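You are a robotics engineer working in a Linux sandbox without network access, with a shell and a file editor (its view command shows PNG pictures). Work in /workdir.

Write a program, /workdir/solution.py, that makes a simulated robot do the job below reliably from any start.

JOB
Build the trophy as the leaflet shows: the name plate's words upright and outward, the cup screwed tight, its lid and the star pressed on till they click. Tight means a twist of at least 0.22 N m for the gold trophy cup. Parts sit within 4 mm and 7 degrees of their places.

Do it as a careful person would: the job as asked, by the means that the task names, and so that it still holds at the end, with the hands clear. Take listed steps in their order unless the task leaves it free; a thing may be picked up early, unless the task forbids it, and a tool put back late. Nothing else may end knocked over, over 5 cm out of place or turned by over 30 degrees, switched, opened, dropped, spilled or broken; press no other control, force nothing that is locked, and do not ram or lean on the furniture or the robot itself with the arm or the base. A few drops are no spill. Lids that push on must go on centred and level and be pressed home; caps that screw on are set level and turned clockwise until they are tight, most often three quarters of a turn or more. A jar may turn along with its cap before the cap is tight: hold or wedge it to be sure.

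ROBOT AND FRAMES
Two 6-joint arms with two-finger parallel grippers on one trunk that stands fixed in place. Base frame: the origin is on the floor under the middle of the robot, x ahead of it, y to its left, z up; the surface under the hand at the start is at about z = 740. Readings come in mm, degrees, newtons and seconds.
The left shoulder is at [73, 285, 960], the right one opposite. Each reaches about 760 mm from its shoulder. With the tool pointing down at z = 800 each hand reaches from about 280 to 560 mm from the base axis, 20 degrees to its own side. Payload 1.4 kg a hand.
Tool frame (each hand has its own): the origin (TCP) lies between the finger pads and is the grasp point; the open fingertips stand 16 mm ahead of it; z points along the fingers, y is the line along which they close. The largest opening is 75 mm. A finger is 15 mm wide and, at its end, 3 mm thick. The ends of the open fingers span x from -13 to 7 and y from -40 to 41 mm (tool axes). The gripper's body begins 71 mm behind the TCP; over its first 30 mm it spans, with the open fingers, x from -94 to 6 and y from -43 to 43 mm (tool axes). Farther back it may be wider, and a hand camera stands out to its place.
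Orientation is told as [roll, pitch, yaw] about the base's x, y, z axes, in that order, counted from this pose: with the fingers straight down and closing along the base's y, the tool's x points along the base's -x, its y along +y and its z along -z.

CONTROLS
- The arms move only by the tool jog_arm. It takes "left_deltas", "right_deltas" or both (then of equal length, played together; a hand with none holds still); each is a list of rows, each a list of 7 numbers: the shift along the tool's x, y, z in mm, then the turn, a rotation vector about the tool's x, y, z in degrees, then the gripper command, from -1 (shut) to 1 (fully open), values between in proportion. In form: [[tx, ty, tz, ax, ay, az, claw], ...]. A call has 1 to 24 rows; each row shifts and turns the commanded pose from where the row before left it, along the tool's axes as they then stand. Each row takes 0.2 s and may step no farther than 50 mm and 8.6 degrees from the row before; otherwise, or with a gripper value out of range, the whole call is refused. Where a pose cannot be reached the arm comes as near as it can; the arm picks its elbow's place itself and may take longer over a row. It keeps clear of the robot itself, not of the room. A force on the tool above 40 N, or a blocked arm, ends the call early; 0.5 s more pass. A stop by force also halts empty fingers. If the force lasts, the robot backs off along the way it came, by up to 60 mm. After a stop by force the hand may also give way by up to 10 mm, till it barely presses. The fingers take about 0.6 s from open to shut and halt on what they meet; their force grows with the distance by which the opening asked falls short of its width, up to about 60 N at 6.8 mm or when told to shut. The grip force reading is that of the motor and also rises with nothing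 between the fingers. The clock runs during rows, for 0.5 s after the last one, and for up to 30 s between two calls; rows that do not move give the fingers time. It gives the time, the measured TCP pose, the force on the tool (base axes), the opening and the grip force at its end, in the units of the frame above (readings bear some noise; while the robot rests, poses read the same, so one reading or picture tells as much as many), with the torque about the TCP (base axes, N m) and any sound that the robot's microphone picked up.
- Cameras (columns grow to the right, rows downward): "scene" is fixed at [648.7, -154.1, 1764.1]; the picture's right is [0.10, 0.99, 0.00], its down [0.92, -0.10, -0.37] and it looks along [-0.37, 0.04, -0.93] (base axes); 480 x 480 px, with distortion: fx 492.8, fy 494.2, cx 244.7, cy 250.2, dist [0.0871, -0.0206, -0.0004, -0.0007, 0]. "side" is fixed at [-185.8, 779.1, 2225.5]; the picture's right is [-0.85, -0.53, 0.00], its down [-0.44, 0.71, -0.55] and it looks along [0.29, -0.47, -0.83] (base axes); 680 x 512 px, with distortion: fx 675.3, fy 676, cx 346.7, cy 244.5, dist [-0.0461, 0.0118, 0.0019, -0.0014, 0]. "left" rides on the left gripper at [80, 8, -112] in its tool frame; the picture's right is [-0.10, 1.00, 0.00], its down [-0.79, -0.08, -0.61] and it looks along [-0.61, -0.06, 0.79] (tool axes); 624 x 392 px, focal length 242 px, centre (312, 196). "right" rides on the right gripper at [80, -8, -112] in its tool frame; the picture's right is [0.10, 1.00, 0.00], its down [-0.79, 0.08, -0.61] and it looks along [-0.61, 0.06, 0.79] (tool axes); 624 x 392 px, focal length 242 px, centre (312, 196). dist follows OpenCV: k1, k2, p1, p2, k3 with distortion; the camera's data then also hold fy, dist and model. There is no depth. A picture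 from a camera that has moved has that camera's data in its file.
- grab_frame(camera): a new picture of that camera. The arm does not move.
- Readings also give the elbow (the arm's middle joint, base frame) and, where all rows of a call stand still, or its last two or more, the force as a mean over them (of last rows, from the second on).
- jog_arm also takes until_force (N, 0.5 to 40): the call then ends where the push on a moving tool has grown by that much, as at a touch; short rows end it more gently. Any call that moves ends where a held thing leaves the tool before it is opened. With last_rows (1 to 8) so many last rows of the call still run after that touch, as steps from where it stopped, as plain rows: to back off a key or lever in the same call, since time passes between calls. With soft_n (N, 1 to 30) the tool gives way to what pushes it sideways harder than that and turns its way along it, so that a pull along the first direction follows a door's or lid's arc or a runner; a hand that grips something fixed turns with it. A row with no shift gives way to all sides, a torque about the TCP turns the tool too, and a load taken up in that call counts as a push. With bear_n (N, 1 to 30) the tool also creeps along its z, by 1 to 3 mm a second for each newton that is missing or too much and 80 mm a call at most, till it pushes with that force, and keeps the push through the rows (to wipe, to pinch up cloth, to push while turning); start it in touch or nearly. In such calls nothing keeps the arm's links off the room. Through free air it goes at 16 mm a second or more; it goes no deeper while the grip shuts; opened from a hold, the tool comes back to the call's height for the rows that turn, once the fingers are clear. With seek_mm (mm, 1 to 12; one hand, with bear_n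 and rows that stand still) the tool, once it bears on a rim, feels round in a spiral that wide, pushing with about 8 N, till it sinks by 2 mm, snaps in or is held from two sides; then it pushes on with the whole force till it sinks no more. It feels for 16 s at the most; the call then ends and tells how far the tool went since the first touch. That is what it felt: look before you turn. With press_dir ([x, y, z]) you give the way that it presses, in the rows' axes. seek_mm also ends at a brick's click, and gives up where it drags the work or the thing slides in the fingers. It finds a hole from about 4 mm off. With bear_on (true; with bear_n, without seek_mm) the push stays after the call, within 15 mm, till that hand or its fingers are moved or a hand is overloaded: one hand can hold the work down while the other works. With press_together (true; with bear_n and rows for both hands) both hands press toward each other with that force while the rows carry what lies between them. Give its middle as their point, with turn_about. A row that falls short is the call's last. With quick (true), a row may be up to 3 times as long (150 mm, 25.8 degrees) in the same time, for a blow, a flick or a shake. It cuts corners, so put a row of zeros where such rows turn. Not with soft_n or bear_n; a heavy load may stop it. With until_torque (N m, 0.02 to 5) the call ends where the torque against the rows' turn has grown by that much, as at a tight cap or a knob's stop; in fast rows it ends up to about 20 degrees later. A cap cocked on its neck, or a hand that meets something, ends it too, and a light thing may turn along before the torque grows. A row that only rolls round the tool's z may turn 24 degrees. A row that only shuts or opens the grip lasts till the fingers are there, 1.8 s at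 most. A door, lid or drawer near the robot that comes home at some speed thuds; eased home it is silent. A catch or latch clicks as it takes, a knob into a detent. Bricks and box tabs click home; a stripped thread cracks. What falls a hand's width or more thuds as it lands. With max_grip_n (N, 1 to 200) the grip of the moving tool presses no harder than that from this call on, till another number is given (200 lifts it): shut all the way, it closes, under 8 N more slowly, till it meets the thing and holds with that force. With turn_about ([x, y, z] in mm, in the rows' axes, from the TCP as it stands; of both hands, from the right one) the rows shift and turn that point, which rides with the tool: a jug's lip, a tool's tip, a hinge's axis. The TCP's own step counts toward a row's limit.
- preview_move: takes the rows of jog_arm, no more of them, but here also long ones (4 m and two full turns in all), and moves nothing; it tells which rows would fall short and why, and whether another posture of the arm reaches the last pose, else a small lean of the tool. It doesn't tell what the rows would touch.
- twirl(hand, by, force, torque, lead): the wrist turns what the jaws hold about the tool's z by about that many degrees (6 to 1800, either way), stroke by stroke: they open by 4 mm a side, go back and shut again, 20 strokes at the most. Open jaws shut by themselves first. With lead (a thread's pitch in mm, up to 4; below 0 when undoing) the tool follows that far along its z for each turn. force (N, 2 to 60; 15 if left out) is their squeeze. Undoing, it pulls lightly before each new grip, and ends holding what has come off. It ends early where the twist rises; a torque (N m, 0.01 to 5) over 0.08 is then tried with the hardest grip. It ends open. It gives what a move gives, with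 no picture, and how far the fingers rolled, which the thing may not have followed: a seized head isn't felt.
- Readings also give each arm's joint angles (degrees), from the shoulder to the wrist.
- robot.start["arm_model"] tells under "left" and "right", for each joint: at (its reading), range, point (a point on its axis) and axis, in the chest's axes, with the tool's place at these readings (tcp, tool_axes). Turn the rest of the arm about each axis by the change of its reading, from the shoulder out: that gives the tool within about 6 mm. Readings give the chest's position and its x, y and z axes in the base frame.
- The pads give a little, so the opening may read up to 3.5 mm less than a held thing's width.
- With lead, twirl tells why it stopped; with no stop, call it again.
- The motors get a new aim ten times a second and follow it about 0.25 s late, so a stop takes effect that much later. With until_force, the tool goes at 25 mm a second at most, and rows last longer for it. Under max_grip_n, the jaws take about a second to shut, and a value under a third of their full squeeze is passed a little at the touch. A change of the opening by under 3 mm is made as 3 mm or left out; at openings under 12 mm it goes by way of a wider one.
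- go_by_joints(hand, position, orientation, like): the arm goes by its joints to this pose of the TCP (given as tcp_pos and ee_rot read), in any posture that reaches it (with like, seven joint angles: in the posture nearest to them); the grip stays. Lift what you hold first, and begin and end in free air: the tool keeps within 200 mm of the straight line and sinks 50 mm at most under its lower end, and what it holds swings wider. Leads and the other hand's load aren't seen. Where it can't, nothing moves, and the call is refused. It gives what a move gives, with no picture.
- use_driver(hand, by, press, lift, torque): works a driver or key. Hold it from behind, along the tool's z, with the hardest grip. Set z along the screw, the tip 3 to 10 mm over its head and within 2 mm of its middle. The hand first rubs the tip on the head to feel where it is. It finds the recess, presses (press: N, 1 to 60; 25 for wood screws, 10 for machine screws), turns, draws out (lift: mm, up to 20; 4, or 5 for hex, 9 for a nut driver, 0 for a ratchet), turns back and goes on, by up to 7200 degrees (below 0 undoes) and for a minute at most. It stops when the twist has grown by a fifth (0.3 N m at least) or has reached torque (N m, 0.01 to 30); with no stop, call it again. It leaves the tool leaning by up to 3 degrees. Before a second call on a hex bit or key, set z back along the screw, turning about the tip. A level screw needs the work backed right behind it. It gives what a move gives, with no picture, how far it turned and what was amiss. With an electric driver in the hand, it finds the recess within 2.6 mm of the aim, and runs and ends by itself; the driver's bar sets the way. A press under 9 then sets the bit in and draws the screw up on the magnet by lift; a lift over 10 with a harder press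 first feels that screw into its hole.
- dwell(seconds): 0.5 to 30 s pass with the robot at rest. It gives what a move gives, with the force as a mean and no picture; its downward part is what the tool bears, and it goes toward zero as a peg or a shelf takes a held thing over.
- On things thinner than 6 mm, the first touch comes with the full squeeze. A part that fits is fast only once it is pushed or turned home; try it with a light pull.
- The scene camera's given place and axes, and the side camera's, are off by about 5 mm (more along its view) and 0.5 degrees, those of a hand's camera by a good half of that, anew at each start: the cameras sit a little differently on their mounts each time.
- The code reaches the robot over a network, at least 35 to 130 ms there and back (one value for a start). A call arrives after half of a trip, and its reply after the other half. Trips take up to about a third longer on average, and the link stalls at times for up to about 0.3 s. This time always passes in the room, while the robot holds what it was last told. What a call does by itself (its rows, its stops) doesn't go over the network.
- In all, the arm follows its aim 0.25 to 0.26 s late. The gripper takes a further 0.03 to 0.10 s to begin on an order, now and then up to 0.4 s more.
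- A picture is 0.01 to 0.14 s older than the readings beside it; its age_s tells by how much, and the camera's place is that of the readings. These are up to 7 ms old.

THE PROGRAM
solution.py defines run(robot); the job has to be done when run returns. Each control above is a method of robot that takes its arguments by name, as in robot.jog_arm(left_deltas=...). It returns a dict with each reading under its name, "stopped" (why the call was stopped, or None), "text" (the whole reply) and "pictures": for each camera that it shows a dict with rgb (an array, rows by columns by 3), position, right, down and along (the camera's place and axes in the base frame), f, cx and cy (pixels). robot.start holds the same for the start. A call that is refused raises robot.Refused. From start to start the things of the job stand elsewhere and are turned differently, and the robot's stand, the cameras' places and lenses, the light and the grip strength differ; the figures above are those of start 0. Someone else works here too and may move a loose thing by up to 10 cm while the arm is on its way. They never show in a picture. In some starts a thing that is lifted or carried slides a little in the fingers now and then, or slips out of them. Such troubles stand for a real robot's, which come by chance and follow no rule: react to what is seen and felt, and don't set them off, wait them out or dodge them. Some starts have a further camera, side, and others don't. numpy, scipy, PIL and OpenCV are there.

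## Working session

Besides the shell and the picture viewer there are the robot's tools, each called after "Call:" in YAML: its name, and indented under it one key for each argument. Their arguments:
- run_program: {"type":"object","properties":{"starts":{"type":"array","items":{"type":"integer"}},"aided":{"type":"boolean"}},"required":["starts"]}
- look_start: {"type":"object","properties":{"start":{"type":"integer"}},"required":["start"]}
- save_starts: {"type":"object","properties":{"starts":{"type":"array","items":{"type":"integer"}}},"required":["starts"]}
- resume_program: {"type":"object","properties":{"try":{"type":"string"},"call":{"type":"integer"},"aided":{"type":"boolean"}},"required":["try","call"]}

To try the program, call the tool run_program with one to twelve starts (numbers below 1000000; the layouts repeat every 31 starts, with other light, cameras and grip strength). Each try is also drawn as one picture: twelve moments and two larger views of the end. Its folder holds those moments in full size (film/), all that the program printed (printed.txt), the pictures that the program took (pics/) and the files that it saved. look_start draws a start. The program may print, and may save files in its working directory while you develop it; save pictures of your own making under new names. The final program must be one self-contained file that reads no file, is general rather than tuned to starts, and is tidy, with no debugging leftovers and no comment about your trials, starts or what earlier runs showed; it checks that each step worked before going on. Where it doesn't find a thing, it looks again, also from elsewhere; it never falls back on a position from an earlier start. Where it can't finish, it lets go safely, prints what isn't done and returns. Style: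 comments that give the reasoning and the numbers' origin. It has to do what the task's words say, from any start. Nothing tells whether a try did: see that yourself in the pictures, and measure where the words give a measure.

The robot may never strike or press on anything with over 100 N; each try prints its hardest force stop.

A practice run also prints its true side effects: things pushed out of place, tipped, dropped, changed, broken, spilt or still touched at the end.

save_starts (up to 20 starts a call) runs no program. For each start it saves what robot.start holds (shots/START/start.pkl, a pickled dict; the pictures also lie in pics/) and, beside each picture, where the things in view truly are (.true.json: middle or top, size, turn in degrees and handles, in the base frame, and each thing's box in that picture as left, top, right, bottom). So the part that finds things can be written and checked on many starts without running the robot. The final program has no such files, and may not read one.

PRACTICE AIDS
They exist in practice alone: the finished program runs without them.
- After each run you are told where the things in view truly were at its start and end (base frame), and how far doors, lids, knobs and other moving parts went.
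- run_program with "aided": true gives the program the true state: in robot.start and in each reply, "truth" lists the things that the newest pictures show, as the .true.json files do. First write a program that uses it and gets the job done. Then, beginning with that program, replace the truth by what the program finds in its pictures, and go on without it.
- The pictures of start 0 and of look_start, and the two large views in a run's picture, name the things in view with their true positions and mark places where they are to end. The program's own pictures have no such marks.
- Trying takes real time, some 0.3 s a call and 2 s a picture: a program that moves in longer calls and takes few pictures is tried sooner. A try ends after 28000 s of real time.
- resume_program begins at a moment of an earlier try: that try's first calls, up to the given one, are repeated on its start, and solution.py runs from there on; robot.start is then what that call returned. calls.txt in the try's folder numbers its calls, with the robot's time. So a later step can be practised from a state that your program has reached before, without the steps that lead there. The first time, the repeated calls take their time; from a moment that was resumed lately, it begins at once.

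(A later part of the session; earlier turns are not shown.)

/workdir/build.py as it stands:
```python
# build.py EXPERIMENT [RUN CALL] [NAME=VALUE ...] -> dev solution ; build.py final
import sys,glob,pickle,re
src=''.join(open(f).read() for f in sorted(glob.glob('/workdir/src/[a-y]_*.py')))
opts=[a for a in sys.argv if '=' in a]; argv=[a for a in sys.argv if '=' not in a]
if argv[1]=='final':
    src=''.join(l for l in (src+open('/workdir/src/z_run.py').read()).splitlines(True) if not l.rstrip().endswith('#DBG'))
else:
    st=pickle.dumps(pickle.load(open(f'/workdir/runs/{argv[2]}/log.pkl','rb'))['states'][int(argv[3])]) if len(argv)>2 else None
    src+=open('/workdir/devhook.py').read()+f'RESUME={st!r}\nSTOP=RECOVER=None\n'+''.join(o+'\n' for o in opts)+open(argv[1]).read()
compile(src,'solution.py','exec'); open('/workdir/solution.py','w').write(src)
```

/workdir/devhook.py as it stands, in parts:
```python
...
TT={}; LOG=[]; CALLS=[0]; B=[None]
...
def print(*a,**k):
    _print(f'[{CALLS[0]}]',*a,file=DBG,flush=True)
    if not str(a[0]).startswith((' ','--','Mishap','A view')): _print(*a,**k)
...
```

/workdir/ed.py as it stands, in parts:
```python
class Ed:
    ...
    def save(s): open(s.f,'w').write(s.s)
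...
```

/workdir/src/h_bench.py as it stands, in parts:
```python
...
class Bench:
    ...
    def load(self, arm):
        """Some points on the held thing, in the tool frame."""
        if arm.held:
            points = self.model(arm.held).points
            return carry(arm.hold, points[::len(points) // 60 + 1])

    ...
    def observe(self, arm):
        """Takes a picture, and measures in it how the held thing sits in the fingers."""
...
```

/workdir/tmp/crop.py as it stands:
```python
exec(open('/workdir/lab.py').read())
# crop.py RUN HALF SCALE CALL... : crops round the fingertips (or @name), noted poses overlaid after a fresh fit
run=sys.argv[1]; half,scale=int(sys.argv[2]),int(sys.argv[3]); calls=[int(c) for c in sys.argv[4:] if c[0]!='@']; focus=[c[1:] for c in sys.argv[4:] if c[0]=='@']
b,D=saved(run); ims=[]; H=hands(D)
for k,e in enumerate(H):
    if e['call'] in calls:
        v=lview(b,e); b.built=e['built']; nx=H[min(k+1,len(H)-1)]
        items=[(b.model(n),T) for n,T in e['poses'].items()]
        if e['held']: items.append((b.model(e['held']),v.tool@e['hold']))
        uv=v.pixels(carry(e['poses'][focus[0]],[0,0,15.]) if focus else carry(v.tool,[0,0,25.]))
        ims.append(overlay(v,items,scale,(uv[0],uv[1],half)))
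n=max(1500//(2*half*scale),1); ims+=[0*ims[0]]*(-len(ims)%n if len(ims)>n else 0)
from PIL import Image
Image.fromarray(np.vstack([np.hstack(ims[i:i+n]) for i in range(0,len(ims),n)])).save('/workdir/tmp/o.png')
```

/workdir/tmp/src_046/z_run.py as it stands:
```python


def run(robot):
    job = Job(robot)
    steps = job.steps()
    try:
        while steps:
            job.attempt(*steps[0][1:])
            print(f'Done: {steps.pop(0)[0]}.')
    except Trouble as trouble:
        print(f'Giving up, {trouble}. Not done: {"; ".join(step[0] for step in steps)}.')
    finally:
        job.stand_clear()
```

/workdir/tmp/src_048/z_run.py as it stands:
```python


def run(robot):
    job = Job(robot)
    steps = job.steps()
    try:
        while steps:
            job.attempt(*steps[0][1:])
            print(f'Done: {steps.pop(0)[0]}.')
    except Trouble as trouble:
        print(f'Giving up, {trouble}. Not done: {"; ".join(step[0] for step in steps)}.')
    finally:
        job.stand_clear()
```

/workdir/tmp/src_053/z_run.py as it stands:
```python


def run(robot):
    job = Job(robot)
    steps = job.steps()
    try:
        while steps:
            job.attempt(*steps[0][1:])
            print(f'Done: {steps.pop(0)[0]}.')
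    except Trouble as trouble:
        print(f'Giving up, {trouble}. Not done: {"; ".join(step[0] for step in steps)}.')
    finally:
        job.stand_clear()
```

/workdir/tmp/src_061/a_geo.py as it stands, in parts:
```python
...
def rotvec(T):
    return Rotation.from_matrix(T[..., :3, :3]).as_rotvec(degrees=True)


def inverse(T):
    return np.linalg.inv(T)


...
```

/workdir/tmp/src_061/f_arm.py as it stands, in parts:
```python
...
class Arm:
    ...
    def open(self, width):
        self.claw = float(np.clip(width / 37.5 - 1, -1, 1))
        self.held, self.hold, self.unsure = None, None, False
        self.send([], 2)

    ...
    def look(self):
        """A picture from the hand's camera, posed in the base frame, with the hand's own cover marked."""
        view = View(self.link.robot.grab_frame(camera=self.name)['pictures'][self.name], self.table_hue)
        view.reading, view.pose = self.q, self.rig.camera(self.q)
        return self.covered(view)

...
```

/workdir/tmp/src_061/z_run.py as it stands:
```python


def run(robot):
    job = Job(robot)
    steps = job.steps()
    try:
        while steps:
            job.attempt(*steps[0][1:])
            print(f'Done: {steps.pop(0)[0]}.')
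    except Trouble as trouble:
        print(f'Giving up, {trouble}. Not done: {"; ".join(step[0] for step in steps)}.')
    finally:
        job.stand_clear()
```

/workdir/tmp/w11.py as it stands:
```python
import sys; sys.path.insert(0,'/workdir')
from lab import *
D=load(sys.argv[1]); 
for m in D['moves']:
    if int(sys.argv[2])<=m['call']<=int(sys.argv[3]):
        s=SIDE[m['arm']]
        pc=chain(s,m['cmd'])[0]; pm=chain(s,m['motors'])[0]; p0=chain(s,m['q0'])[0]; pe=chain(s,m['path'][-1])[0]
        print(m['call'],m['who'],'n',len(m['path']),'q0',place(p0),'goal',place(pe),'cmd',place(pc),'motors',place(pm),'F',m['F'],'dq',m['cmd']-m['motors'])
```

```bash
cd /workdir && python tmp/crop.py 065_start3 60 4 673 683 717 727; cp tmp/o.png tmp/o1.png; python tmp/crop.py 065_start4 90 3 312 317 407 410; python - <<'E'
from PIL import Image
a=Image.open('/workdir/tmp/o1.png'); b=Image.open('/workdir/tmp/o.png'); im=Image.new('RGB',(max(a.width,b.width),a.height+b.height)); im.paste(a,(0,0)); im.paste(b,(0,a.height)); im.resize((im.width*3//4,im.height*3//4)).save('/workdir/tmp/o.png')
E
grep -n "^ *\(40[3-7]\|68[3-6]\|72[7-9]\|73[01]\) " runs/065_start4/calls.txt runs/065_start3/calls.txt | cut -c1-250; python tmp/w11.py 065_start4 402 408
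```

```text
runs/065_start4/calls.txt:403:403 634.2 s jog_arm
runs/065_start4/calls.txt:404:404 635.8 s jog_arm
runs/065_start4/calls.txt:405:405 637.0 s jog_arm
runs/065_start4/calls.txt:406:406 638.4 s jog_arm
runs/065_start4/calls.txt:407:407 638.4 s grab_frame
runs/065_start4/calls.txt:683:683 1234.5 s jog_arm
runs/065_start4/calls.txt:684:684 1234.6 s grab_frame
runs/065_start4/calls.txt:685:685 1238.7 s jog_arm
runs/065_start4/calls.txt:686:686 1238.8 s grab_frame
runs/065_start4/calls.txt:727:727 1327.5 s grab_frame
runs/065_start4/calls.txt:728:728 1331.6 s jog_arm
runs/065_start4/calls.txt:729:729 1331.7 s grab_frame
runs/065_start4/calls.txt:730:730 1336.9 s jog_arm
runs/065_start4/calls.txt:731:731 1336.9 s grab_frame
runs/065_start3/calls.txt:403:403 633.4 s jog_arm
runs/065_start3/calls.txt:404:404 635.5 s jog_arm
runs/065_start3/calls.txt:405:405 637.7 s jog_arm
runs/065_start3/calls.txt:406:406 639.8 s jog_arm
runs/065_start3/calls.txt:407:407 642.0 s jog_arm
runs/065_start3/calls.txt:683:683 1167.1 s grab_frame
runs/065_start3/calls.txt:684:684 1168.6 s jog_arm
runs/065_start3/calls.txt:685:685 1169.3 s go_by_joints
runs/065_start3/calls.txt:686:686 1169.3 s grab_frame
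runs/065_start3/calls.txt:727:727 1263.0 s grab_frame
runs/065_start3/calls.txt:728:728 1268.5 s jog_arm
runs/065_start3/calls.txt:729:729 1270.1 s jog_arm
runs/065_start3/calls.txt:730:730 1270.8 s go_by_joints
runs/065_start3/calls.txt:731:731 1270.9 s grab_frame
402 line n 4 q0 [ 233.05 -124.04  911.21] goal [ 232.33 -124.79  904.16] cmd [ 230.5  -124.71  899.43] motors [ 233.5 -123.4  909.6] F [-3.2  0.7  7.1] dq [-0.18  1.1   1.07 -1.29 -1.12  0.  ]
403 line n 3 q0 [ 233.72 -123.66  909.53] goal [ 230.21 -124.82  911.47] cmd [ 228.66 -122.05  915.43] motors [ 230.1 -123.6  911.6] F [-0.1 -0.1 -0.6] dq [ 0.06 -0.54 -0.66  0.76 -0.62  0.39]
404 line n 4 q0 [ 230.74 -124.06  911.66] goal [ 230.22 -124.78  904.58] cmd [ 229.74 -126.12  899.81] motors [ 229.6 -123.8  904.3] F [-1.3  1.4  1.6] dq [-0.37  0.53  0.58 -0.6  -0.15  0.07]
406 line n 3 q0 [ 229.34 -123.65  904.26] goal [ 219.28 -115.17  943.67] cmd [ 217.14 -112.92  947.73] motors [ 219.3 -112.8  943.4] F [ 1.   0.7 -0.3] dq [ 0.26 -0.93 -0.27  0.61 -0.29  0.58]
```

View /workdir/tmp/o.png

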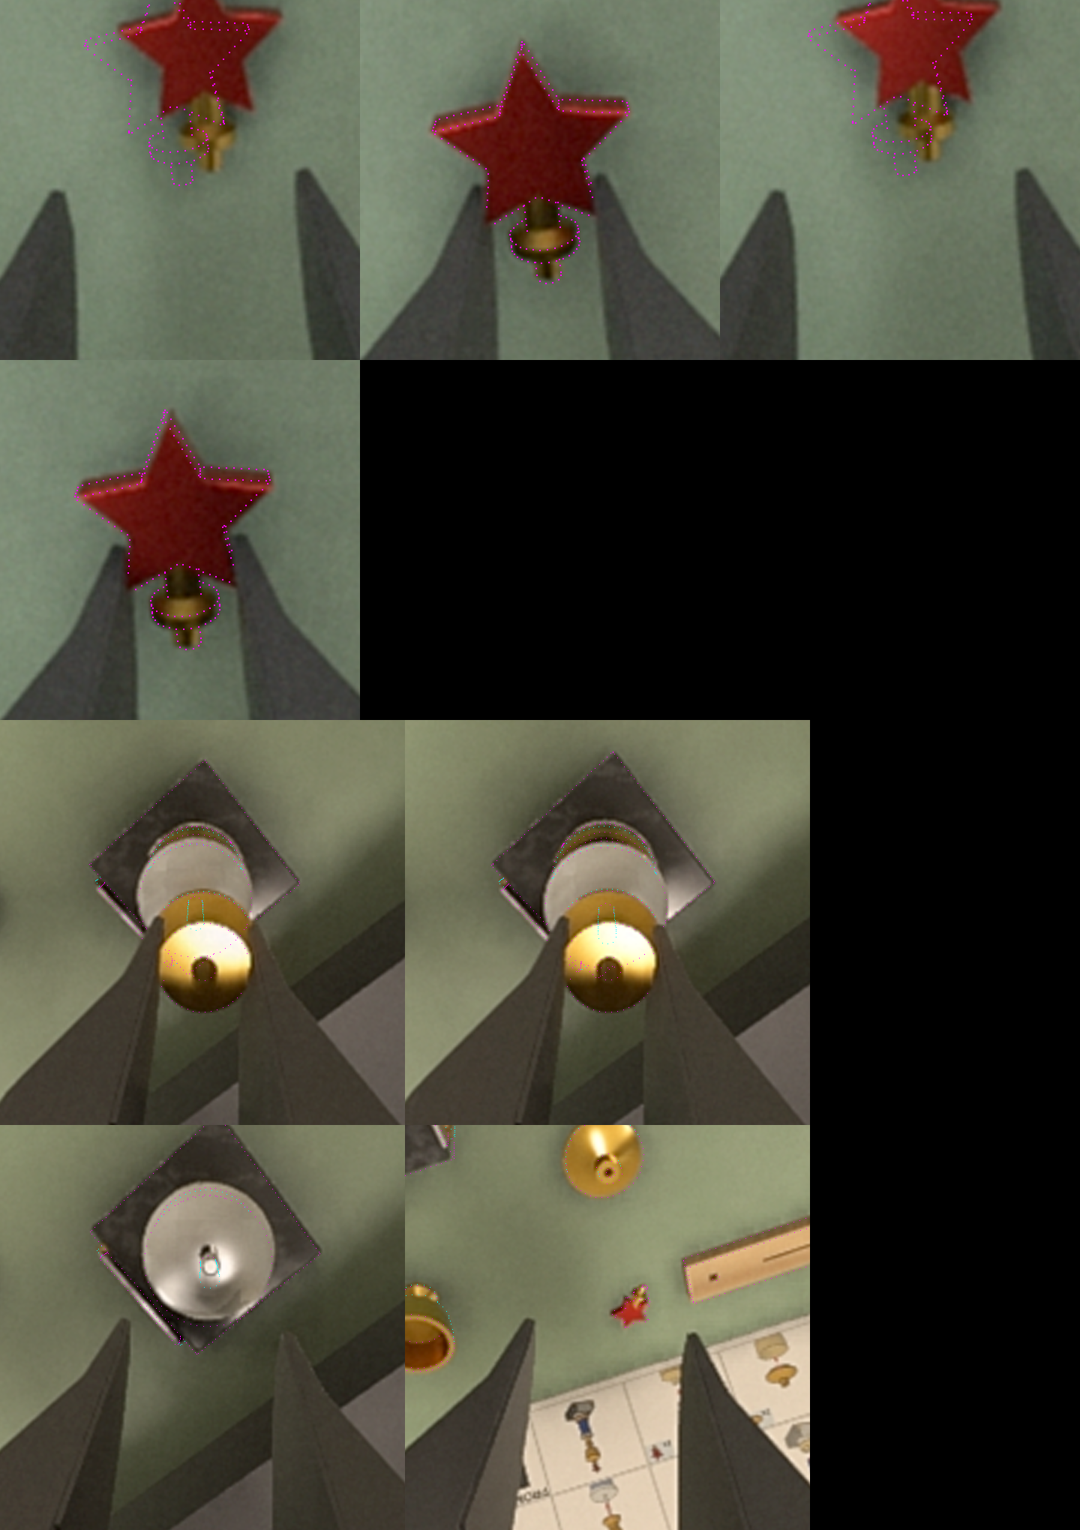

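```bash
cd /workdir && cat > x14.py <<'E'
def experiment(b):
    arm=next(a for a in b.arms if a.held); v=arm.look(); print('held',TT.get(arm.held),TT['base'],arm.opening)
    b.observe(arm); print('hold',rotvec(arm.hold@inverse(arm.first_hold)),arm.unsure)
E
python build.py x14.py 065_start4 317
```

```text
(no output)
```

Call:
resume_program:
  try: "065_start4"
  call: 404
  aided: true

```text
start 4: the program ran to its end; ended at 636 s after 2 calls; force stops 0; side effects: tr stem is still touched; picture: runs/066_start4/film.png
truly, at the start (base frame, mm): trophy base middle [280.0, -112.0, 824.0], turned -68.0 degrees; silver name plate middle [452.0, 154.0, 763.0], turned -88.0 degrees; white marble drum middle [384.0, 172.0, 749.0], turned 93.0 degrees; gold column dish middle [462.0, -328.0, 746.0], turned -117.0 degrees; blue column middle [265.0, 433.0, 775.0], turned 2.0 degrees; silver column top middle [451.0, -88.0, 748.0], turned 149.0 degrees; gold cup stem middle [216.0, 178.0, 754.0], turned -50.0 degrees; gold trophy cup middle [401.0, -167.0, 769.0], turned -88.0 degrees; gold cup lid middle [330.0, 5.0, 755.0], turned 27.0 degrees; red star middle [468.0, 3.0, 746.0], turned 60.0 degrees; parts stand middle [454.0, 129.0, 747.0], turned -88.0 degrees; leaflet middle [646.0, -21.0, 873.0], turned -88.0 degrees
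truly, at the end (base frame, mm): trophy base middle [249.0, -133.0, 824.0], turned -179.0 degrees; silver name plate middle [249.0, -89.0, 764.0], turned -179.0 degrees; white marble drum middle [249.0, -136.0, 779.0], turned 109.0 degrees; gold column dish middle [249.0, -136.0, 794.0], turned -67.0 degrees; blue column middle [250.0, -136.0, 827.0], turned -89.0 degrees; silver column top middle [249.0, -136.0, 864.0], turned 164.0 degrees; gold cup stem middle [235.0, -125.0, 899.0], turned 113.0 degrees; gold trophy cup middle [401.0, -167.0, 769.0], turned -88.0 degrees; gold cup lid middle [330.0, 5.0, 755.0], turned 27.0 degrees; red star middle [468.0, 3.0, 746.0], turned 60.0 degrees; parts stand middle [453.0, 129.0, 747.0], turned -88.0 degrees; leaflet middle [646.0, -21.0, 873.0], turned -88.0 degrees
held {'name': 'gold cup stem', 'centre': [235.0, -125.0, 899.0], 'size': [32.0, 32.0, 28.0], 'yaw': 113.0, 'tilt': 18, 'foot_top_z': [879.0, 919.0]} {'name': 'trophy base', 'centre': [249.0, -133.0, 824.0], 'size': [90.0, 95.0, 169.0], 'yaw': -179.0, 'tilt': 0, 'foot_top_z': [740.0, 909.0]} 20.9
hold [  0.07 -20.99   0.04] False
```

Call:
resume_program:
  try: "065_start4"
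  call: 386
  aided: true

```text
start 4: the program ran to its end; ended at 610 s after 2 calls; force stops 0; side effects: tr stem is still touched; picture: runs/067_start4/film.png
truly, at the start (base frame, mm): trophy base middle [280.0, -112.0, 824.0], turned -68.0 degrees; silver name plate middle [452.0, 154.0, 763.0], turned -88.0 degrees; white marble drum middle [384.0, 172.0, 749.0], turned 93.0 degrees; gold column dish middle [462.0, -328.0, 746.0], turned -117.0 degrees; blue column middle [265.0, 433.0, 775.0], turned 2.0 degrees; silver column top middle [451.0, -88.0, 748.0], turned 149.0 degrees; gold cup stem middle [216.0, 178.0, 754.0], turned -50.0 degrees; gold trophy cup middle [401.0, -167.0, 769.0], turned -88.0 degrees; gold cup lid middle [330.0, 5.0, 755.0], turned 27.0 degrees; red star middle [468.0, 3.0, 746.0], turned 60.0 degrees; parts stand middle [454.0, 129.0, 747.0], turned -88.0 degrees; leaflet middle [646.0, -21.0, 873.0], turned -88.0 degrees
truly, at the end (base frame, mm): trophy base middle [248.0, -132.0, 824.0], turned -179.0 degrees; silver name plate middle [248.0, -88.0, 764.0], turned -179.0 degrees; white marble drum middle [249.0, -135.0, 779.0], turned 109.0 degrees; gold column dish middle [248.0, -135.0, 794.0], turned -67.0 degrees; blue column middle [249.0, -135.0, 827.0], turned -89.0 degrees; silver column top middle [248.0, -135.0, 864.0], turned 165.0 degrees; gold cup stem middle [237.0, -128.0, 919.0], turned 112.0 degrees; gold trophy cup middle [401.0, -167.0, 769.0], turned -88.0 degrees; gold cup lid middle [330.0, 5.0, 755.0], turned 27.0 degrees; red star middle [468.0, 3.0, 746.0], turned 60.0 degrees; parts stand middle [453.0, 129.0, 747.0], turned -88.0 degrees; leaflet middle [646.0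, -21.0, 873.0], turned -88.0 degrees
held {'name': 'gold cup stem', 'centre': [237.0, -128.0, 919.0], 'size': [32.0, 32.0, 28.0], 'yaw': 112.0, 'tilt': 24, 'foot_top_z': [898.0, 941.0]} {'name': 'trophy base', 'centre': [248.0, -132.0, 824.0], 'size': [90.0, 95.0, 169.0], 'yaw': -179.0, 'tilt': 0, 'foot_top_z': [740.0, 909.0]} 21.5
hold [ 0.05 -0.62  0.02] False
```

Call:
resume_program:
  try: "065_start4"
  call: 382
  aided: true

```text
start 4: the program ran to its end; ended at 605 s after 2 calls; force stops 0; side effects: tr stem is still touched; picture: runs/068_start4/film.png
truly, at the start (base frame, mm): trophy base middle [280.0, -112.0, 824.0], turned -68.0 degrees; silver name plate middle [452.0, 154.0, 763.0], turned -88.0 degrees; white marble drum middle [384.0, 172.0, 749.0], turned 93.0 degrees; gold column dish middle [462.0, -328.0, 746.0], turned -117.0 degrees; blue column middle [265.0, 433.0, 775.0], turned 2.0 degrees; silver column top middle [451.0, -88.0, 748.0], turned 149.0 degrees; gold cup stem middle [216.0, 178.0, 754.0], turned -50.0 degrees; gold trophy cup middle [401.0, -167.0, 769.0], turned -88.0 degrees; gold cup lid middle [330.0, 5.0, 755.0], turned 27.0 degrees; red star middle [468.0, 3.0, 746.0], turned 60.0 degrees; parts stand middle [454.0, 129.0, 747.0], turned -88.0 degrees; leaflet middle [646.0, -21.0, 873.0], turned -88.0 degrees
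truly, at the end (base frame, mm): trophy base middle [248.0, -132.0, 824.0], turned -179.0 degrees; silver name plate middle [248.0, -88.0, 764.0], turned -179.0 degrees; white marble drum middle [249.0, -135.0, 779.0], turned 109.0 degrees; gold column dish middle [249.0, -135.0, 794.0], turned -67.0 degrees; blue column middle [249.0, -135.0, 827.0], turned -89.0 degrees; silver column top middle [249.0, -135.0, 864.0], turned 165.0 degrees; gold cup stem middle [238.0, -129.0, 931.0], turned 113.0 degrees; gold trophy cup middle [401.0, -167.0, 769.0], turned -88.0 degrees; gold cup lid middle [330.0, 5.0, 755.0], turned 27.0 degrees; red star middle [468.0, 3.0, 746.0], turned 60.0 degrees; parts stand middle [453.0, 129.0, 747.0], turned -88.0 degrees; leaflet middle [646.0, -21.0, 873.0], turned -88.0 degrees
held {'name': 'gold cup stem', 'centre': [238.0, -129.0, 931.0], 'size': [32.0, 32.0, 28.0], 'yaw': 113.0, 'tilt': 23, 'foot_top_z': [910.0, 952.0]} {'name': 'trophy base', 'centre': [248.0, -132.0, 824.0], 'size': [90.0, 95.0, 169.0], 'yaw': -179.0, 'tilt': 0, 'foot_top_z': [740.0, 909.0]} 21.5
hold [  0.02 -23.02   0.02] False
```

```bash
cd /workdir && cat tmp/w16.py; for r in runs/0{46,48,50,51,61,65}_start*; do grep -B40 "left the tool" $r/dbg.txt | grep -E "shut |left the tool" | awk -v r=$r '/shut/{s=$0} /left the tool/{print r, substr($0,1,60), "<=", s}'; done | cut -c1-200; grep -h "shut star 2[0-9]" runs/0{48,50,51,61,65}_start*/dbg.txt | cut -c1-100
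```

```text
import glob,re
n=0
for d in sorted(glob.glob('/workdir/runs/0[45]*_start*')):
    try: L=open(d+'/dbg.txt').read().split('\n')
    except: continue
    full=any('kit found' in l for l in L); n+=full
    part=None; out=[]
    for i,l in enumerate(L):
        m=re.match(r'\[(\d+)\]\s+shut (\w+)',l)
        if m: part=m[2]; c0=int(m[1])
        if 'Mishap' in l and 'held thing left' in l:
            t=next((x for x in L[i:i+4] if 'truth' in x),'')
            t=' '.join(p.strip() for p in t.split('truth')[-1].split('|') if p.split() and p.split()[0]==part)
            out.append(f"{l.split()[0]}+{int(l.split()[0][1:-1])-c0} {t or part}".replace('.0',''))
    if out: print(d.split('/')[-1],full,' ; '.join(out))
print(n)
runs/046_start3 [672]    call 672 ['heard: thud', 'stopped in row 14 (right  <= [630]     shut star 35.6 [-0.31 -1.6   5.16] [0.44 0.57 0.42]
runs/046_start3 [673] Mishap: the right arm stopped: stopped in row 14 (righ <= [630]     shut star 35.6 [-0.31 -1.6   5.16] [0.44 0.57 0.42]
runs/046_start4 [511]    call 511 ['stopped in row 9 (right hand): the held  <= [508]     shut lid 14.8 [-0.85 -0.09 -0.37] [-0.13  0.2   0.29]
runs/046_start4 [512] Mishap: the right arm stopped: stopped in row 9 (right <= [508]     shut lid 14.8 [-0.85 -0.09 -0.37] [-0.13  0.2   0.29]
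runs/048_start10 [661]    call 661 ['stopped in row 6 (right hand): the held  <= [649]     shut star 34.6 [-1.02  0.32  3.99] [-0.7  -0.3   0.89]
runs/048_start10 [662] Mishap: the right arm stopped: stopped in row 6 (right <= [649]     shut star 34.6 [-1.02  0.32  3.99] [-0.7  -0.3   0.89]
runs/048_start10 [729]    call 729 ['stopped in row 5 (right hand): the held  <= [719]     shut star 35.0 [0.4  0.05 3.82] [-0.2   0.31 -0.83]
runs/048_start10 [730] Mishap: the right arm stopped: stopped in row 5 (right <= [719]     shut star 35.0 [0.4  0.05 3.82] [-0.2   0.31 -0.83]
runs/048_start11 [671]    call 671 ['stopped in row 3 (right hand): the held  <= [629]     shut star 35.3 [-0.33  0.18  5.11] [0.34 0.22 0.96]
runs/048_start11 [672] Mishap: the right arm stopped: stopped in row 3 (right <= [629]     shut star 35.3 [-0.33  0.18  5.11] [0.34 0.22 0.96]
runs/048_start11 [749]    call 749 ['stopped in row 9 (right hand): the held  <= [739]     shut star 35.1 [-2.63  1.06  3.77] [ 0.38  0.49 -0.76]
runs/048_start11 [750] Mishap: the right arm stopped: stopped in row 9 (right <= [739]     shut star 35.1 [-2.63  1.06  3.77] [ 0.38  0.49 -0.76]
runs/048_start11 [850]    call 850 ['stopped in row 17 (right hand): the held <= [840]     shut star 35.3 [-2.13  1.4   4.25] [-0.17  0.33  0.07]
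runs/048_start11 [851] Mishap: the right arm stopped: stopped in row 17 (righ <= [840]     shut star 35.3 [-2.13  1.4   4.25] [-0.17  0.33  0.07]
runs/048_start12 [1101]    call 1101 ['stopped in row 10 (right hand): the he <= 
runs/048_start12 [1102] Mishap: the right arm stopped: stopped in row 10 (rig <= 
runs/048_start15 [926]    call 926 ['stopped in row 5 (right hand): the held  <= [914]     shut star 35.2 [-1.29 -0.71  5.71] [-0.07  0.12  0.05]
runs/048_start15 [927] Mishap: the right arm stopped: stopped in row 5 (right <= [914]     shut star 35.2 [-1.29 -0.71  5.71] [-0.07  0.12  0.05]
runs/048_start15 [988]    call 988 ['stopped in row 8 (right hand): the held  <= [978]     shut star 34.8 [-1.94  1.33  4.77] [ 0.11  0.17 -0.09]
runs/048_start15 [989] Mishap: the right arm stopped: stopped in row 8 (right <= [978]     shut star 34.8 [-1.94  1.33  4.77] [ 0.11  0.17 -0.09]
runs/048_start15 [1140]    call 1140 ['heard: thud', 'stopped in row 15 (righ <= [1100]     shut star 35.2 [-0.08  1.3   5.29] [ 0.6  -0.21 -0.48]
runs/048_start15 [1141] A viewpoint is left out: the right arm stopped: stopp <= [1100]     shut star 35.2 [-0.08  1.3   5.29] [ 0.6  -0.21 -0.48]
runs/048_start15 [1208]    call 1208 ['stopped in row 8 (right hand): the hel <= [1198]     shut star 34.4 [-3.65 -0.56  5.62] [0.03 0.91 0.84]
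runs/048_start15 [1209] Mishap: the right arm stopped: stopped in row 8 (righ <= [1198]     shut star 34.4 [-3.65 -0.56  5.62] [0.03 0.91 0.84]
runs/048_start15 [1270]    call 1270 ['stopped in row 15 (right hand): the he <= [1260]     shut star 34.8 [-1.46  1.78  5.05] [ 0.39 -0.05 -0.52]
runs/048_start15 [1271] Mishap: the right arm stopped: stopped in row 15 (rig <= [1260]     shut star 34.8 [-1.46  1.78  5.05] [ 0.39 -0.05 -0.52]
runs/048_start7 [1093]    call 1093 ['stopped in row 7 (right hand): the hel <= [1083]     shut star 34.7 [-0.63  1.1   4.96] [ 0.41  0.51 -1.17]
runs/048_start7 [1094] Mishap: the right arm stopped: stopped in row 7 (righ <= [1083]     shut star 34.7 [-0.63  1.1   4.96] [ 0.41  0.51 -1.17]
runs/048_start7 [1580]    call 1580 ['stopped in row 10 (right hand): the he <= [1577]     shut star 35.0 [0.81 0.67 4.39] [ 0.03 -0.14 -0.15]
runs/048_start7 [1581] Mishap: the right arm stopped: stopped in row 10 (rig <= [1577]     shut star 35.0 [0.81 0.67 4.39] [ 0.03 -0.14 -0.15]
runs/051_start25 [69]    call 69 ['stopped in row 24 (left hand): the held th <= [66]     shut base 5.2 [-1.61  0.28  1.18] [-0.12  0.11  0.07]
runs/051_start25 [70] Mishap: the left arm stopped: stopped in row 24 (left h <= [66]     shut base 5.2 [-1.61  0.28  1.18] [-0.12  0.11  0.07]
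runs/051_start26 [189]    call 189 ['stopped in row 6 (right hand): the held  <= [186]     shut drum 53.8 [0.58 0.67 2.14] [0.01 0.01 0.01]
runs/051_start26 [190] Mishap: the right arm stopped: stopped in row 6 (right <= [186]     shut drum 53.8 [0.58 0.67 2.14] [0.01 0.01 0.01]
runs/051_start26 [296]    call 296 ['stopped in row 13 (left hand): the held  <= [293]     shut column 38.3 [ 2.53 -0.17  1.59] [-0.04 -0.26  0.06]
runs/051_start26 [297] Mishap: the left arm stopped: stopped in row 13 (left  <= [293]     shut column 38.3 [ 2.53 -0.17  1.59] [-0.04 -0.26  0.06]
runs/051_start7 [68]    call 68 ['stopped in row 11 (right hand): the held t <= [65]     shut base 5.0 [0.1  0.03 1.74] [ 0.04 -0.12  0.35]
runs/051_start7 [69] Mishap: the right arm stopped: stopped in row 11 (right <= [65]     shut base 5.0 [0.1  0.03 1.74] [ 0.04 -0.12  0.35]
runs/051_start7 [108]    call 108 ['stopped in row 11 (right hand): the held <= [105]     shut base 5.0 [0.74 0.17 0.51] [ 0.08 -0.03  0.1 ]
runs/051_start7 [109] Mishap: the right arm stopped: stopped in row 11 (righ <= [105]     shut base 5.0 [0.74 0.17 0.51] [ 0.08 -0.03  0.1 ]
runs/051_start7 [331]    call 331 ['heard: thud', 'stopped in row 20 (right  <= [328]     shut top 46.2 [-1.49  0.38 -0.62] [0.14 0.33 0.79]
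runs/051_start7 [332] Mishap: the right arm stopped: stopped in row 20 (righ <= [328]     shut top 46.2 [-1.49  0.38 -0.62] [0.14 0.33 0.79]
runs/061_start12 [531]    call 531 ['stopped in row 8 (right hand): the held  <= [528]     shut cup 53.8 [0.27 0.23 0.32] [-0.06  0.09 -0.11]
runs/061_start12 [532] Mishap: the right arm stopped: stopped in row 8 (right <= [528]     shut cup 53.8 [0.27 0.23 0.32] [-0.06  0.09 -0.11]
runs/061_start29 [668]    call 668 ['stopped in row 7 (left hand): the held t <= [665]     shut star 21.8 [-0.02 -0.03  3.72] [-0.14 -0.08 -0.18]
runs/061_start29 [669] Mishap: the left arm stopped: stopped in row 7 (left h <= [665]     shut star 21.8 [-0.02 -0.03  3.72] [-0.14 -0.08 -0.18]
runs/065_start3 [595]    call 595 ['heard: thud', 'stopped in row 12 (right  <= [592]     shut lid 14.0 [ 0.59 -0.29  1.54] [ 0.12 -0.32 -0.04]
runs/065_start3 [596] Mishap: the right arm stopped: stopped in row 12 (righ <= [592]     shut lid 14.0 [ 0.59 -0.29  1.54] [ 0.12 -0.32 -0.04]
runs/065_start3 [684]    call 684 ['stopped in row 5 (left hand): the held t <= [681]     shut star 21.3 [-0.51  0.42  4.53] [-0.05 -0.13 -0.27]
runs/065_start3 [685] Mishap: the left arm stopped: stopped in row 5 (left h <= [681]     shut star 21.3 [-0.51  0.42  4.53] [-0.05 -0.13 -0.27]
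runs/065_start3 [729]    call 729 ['heard: thud', 'stopped in row 5 (left ha <= [725]     shut star 21.3 [-2.27  0.87  4.49] [0.12 0.45 0.12]
runs/065_start3 [730] Mishap: the left arm stopped: stopped in row 5 (left h <= [725]     shut star 21.3 [-2.27  0.87  4.49] [0.12 0.45 0.12]
[596]     shut star 21.3 [-0.26 -0.35  4.47] [-0.04  0.21 -0.06]
[647]     shut star 21.2 [-1.28 -1.41  5.64] [ 0.09 -0.27 -0.79]
[563]     shut star 21.2 [0.01 0.07 3.78] [0.44 0.18 0.66]
[683]     shut star 21.4 [-1.83  0.47  3.63] [0.11 0.73 1.35]
[743]     shut star 21.6 [-1.01 -1.1   5.68] [-0.72 -0.16 -0.57]
[619]     shut star 21.3 [-0.07  0.    3.69] [ 0.07 -0.45 -0.47]
[613]     shut star 21.4 [-0.33 -2.78  5.42] [-0.38  0.11  1.29]
[683]     shut star 21.5 [-0.14 -1.06  3.23] [-0.11  0.33 -0.01]
[635]     shut star 21.6 [ 1.02 -0.93  4.88] [-0.07 -0.14  0.75]
[725]     shut star 21.3 [-0.86  0.08  6.16] [0.04 0.01 0.17]
[568]     shut star 21.3 [-0.26 -0.47  4.65] [-0.06  0.11  0.11]
[674]     shut star 21.6 [-0.12  0.27  4.17] [-0.05 -0.28  0.11]
[714]     shut star 21.5 [0.15 0.29 3.88] [-0.07  0.21  0.06]
[631]     shut star 21.2 [-2.21  0.13  3.1 ] [-0.02  0.5  -0.61]
[555]     shut star 21.3 [-1.41 -0.51  5.67] [-0.59  0.39 -0.28]
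[890]     shut star 21.3 [-1.56 -1.09  4.44] [ 0.01  0.11 -0.11]
[623]     shut star 21.8 [0.42 0.52 2.92] [-0.26 -0.22 -0.09]
[694]     shut star 21.2 [-0.24  0.76  4.92] [-0.06 -0.12  0.33]
[681]     shut star 21.2 [ 0.6  -2.   10.57] [-0.69 -0.45  1.63]
[760]     shut star 21.1 [0.39 0.84 5.1 ] [ 0.13 -0.27  0.45]
[665]     shut star 21.8 [-0.02 -0.03  3.72] [-0.14 -0.08 -0.18]
[707]     shut star 21.7 [0.33 0.57 3.54] [ 0.   -0.06  0.25]
[722]     shut star 21.4 [-1.02 -0.01  4.25] [-0.41 -0.44 -0.13]
[619]     shut star 21.0 [ 1.16 -2.44  9.61] [0.66 1.51 2.26]
[557]     shut star 21.4 [-1.13  1.03  2.87] [0.1  0.46 0.64]
[657]     shut star 21.3 [-0.75  0.16  1.5 ] [ 0.18 -0.09  0.22]
[672]     shut star 21.7 [ 0.9  -0.8   2.63] [-0.11 -0.23  0.11]
[1014]     shut star 21.1 [-0.99 -0.33  1.04] [ 0.29  0.02 -0.27]
[681]     shut star 21.3 [-0.51  0.42  4.53] [-0.05 -0.13 -0.27]
[725]     shut star 21.3 [-2.27  0.87  4.49] [0.12 0.45 0.12]
[644]     shut star 21.3 [ 0.88 -0.82  3.81] [0.1  0.12 0.93]
[633]     shut star 21.3 [-0.2   1.68  6.37] [0.38 0.11 0.27]
[635]     shut star 21.4 [-2.13  1.44  4.26] [ 0.46  0.59 -0.08]
[675]     shut star 21.4 [-1.41  0.42  3.73] [-0.11 -0.1  -0.26]
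```

```bash
cd /workdir && python build.py x14.py 065_start3 727; python - <<'E'
import pickle
D=pickle.load(open('/workdir/runs/065_start3/log.pkl','rb'))
for e in D['log']:
    if e['call'] in (683,686,727,731): print(e['call'],{k:v for k,v in e['r'].items() if k.startswith('left') and ('open' in k or 'grip' in k)})
E
```

```text
683 {'left_opening': 21.3, 'left_gripper_force': 21.8}
686 {'left_opening': 0.0, 'left_gripper_force': 0.1}
727 {'left_opening': 21.3, 'left_gripper_force': 22.1}
731 {'left_opening': 0.0, 'left_gripper_force': 0.1}
```

Call:
resume_program:
  try: "065_start3"
  call: 728
  aided: true

```text
start 3: the program ran to its end; ended at 1269 s after 2 calls; force stops 0; side effects: tr star is still touched; picture: runs/069_start3/film.png
truly, at the start (base frame, mm): trophy base middle [511.0, 77.0, 824.0], turned 71.0 degrees; silver name plate middle [656.0, 66.0, 763.0], turned -67.0 degrees; white marble drum middle [535.0, -41.0, 749.0], turned 146.0 degrees; gold column dish middle [569.0, -242.0, 746.0], turned -12.0 degrees; blue column middle [426.0, 220.0, 775.0], turned 158.0 degrees; silver column top middle [546.0, -432.0, 748.0], turned -72.0 degrees; gold cup stem middle [417.0, 288.0, 754.0], turned 175.0 degrees; gold trophy cup middle [409.0, -118.0, 769.0], turned 80.0 degrees; gold cup lid middle [653.0, -246.0, 755.0], turned 17.0 degrees; red star middle [501.0, 229.0, 746.0], turned -135.0 degrees
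truly, at the end (base frame, mm): trophy base middle [388.0, -301.0, 824.0], turned -111.0 degrees; silver name plate middle [347.0, -286.0, 764.0], turned -111.0 degrees; white marble drum middle [390.0, -302.0, 779.0], turned 94.0 degrees; gold column dish middle [390.0, -302.0, 794.0], turned -50.0 degrees; blue column middle [391.0, -301.0, 827.0], turned 57.0 degrees; silver column top middle [390.0, -302.0, 864.0], turned -86.0 degrees; gold cup stem middle [390.0, -302.0, 885.0], turned 51.0 degrees; gold trophy cup middle [390.0, -302.0, 928.0], turned -178.0 degrees; gold cup lid middle [390.0, -302.0, 966.0], turned 1.0 degrees; red star middle [368.0, 156.0, 838.0], turned -56.0 degrees; parts stand middle [664.0, 42.0, 747.0], turned -67.0 degrees
held {'name': 'red star', 'centre': [368.0, 156.0, 838.0], 'size': [36.0, 14.0, 49.0], 'yaw': -56.0, 'tilt': 70, 'foot_top_z': [819.0, 857.0]} {'name': 'trophy base', 'centre': [388.0, -301.0, 824.0], 'size': [90.0, 95.0, 169.0], 'yaw': -111.0, 'tilt': 0, 'foot_top_z': [740.0, 909.0]} 21.3
hold [-3.17  0.85  1.46] False
```

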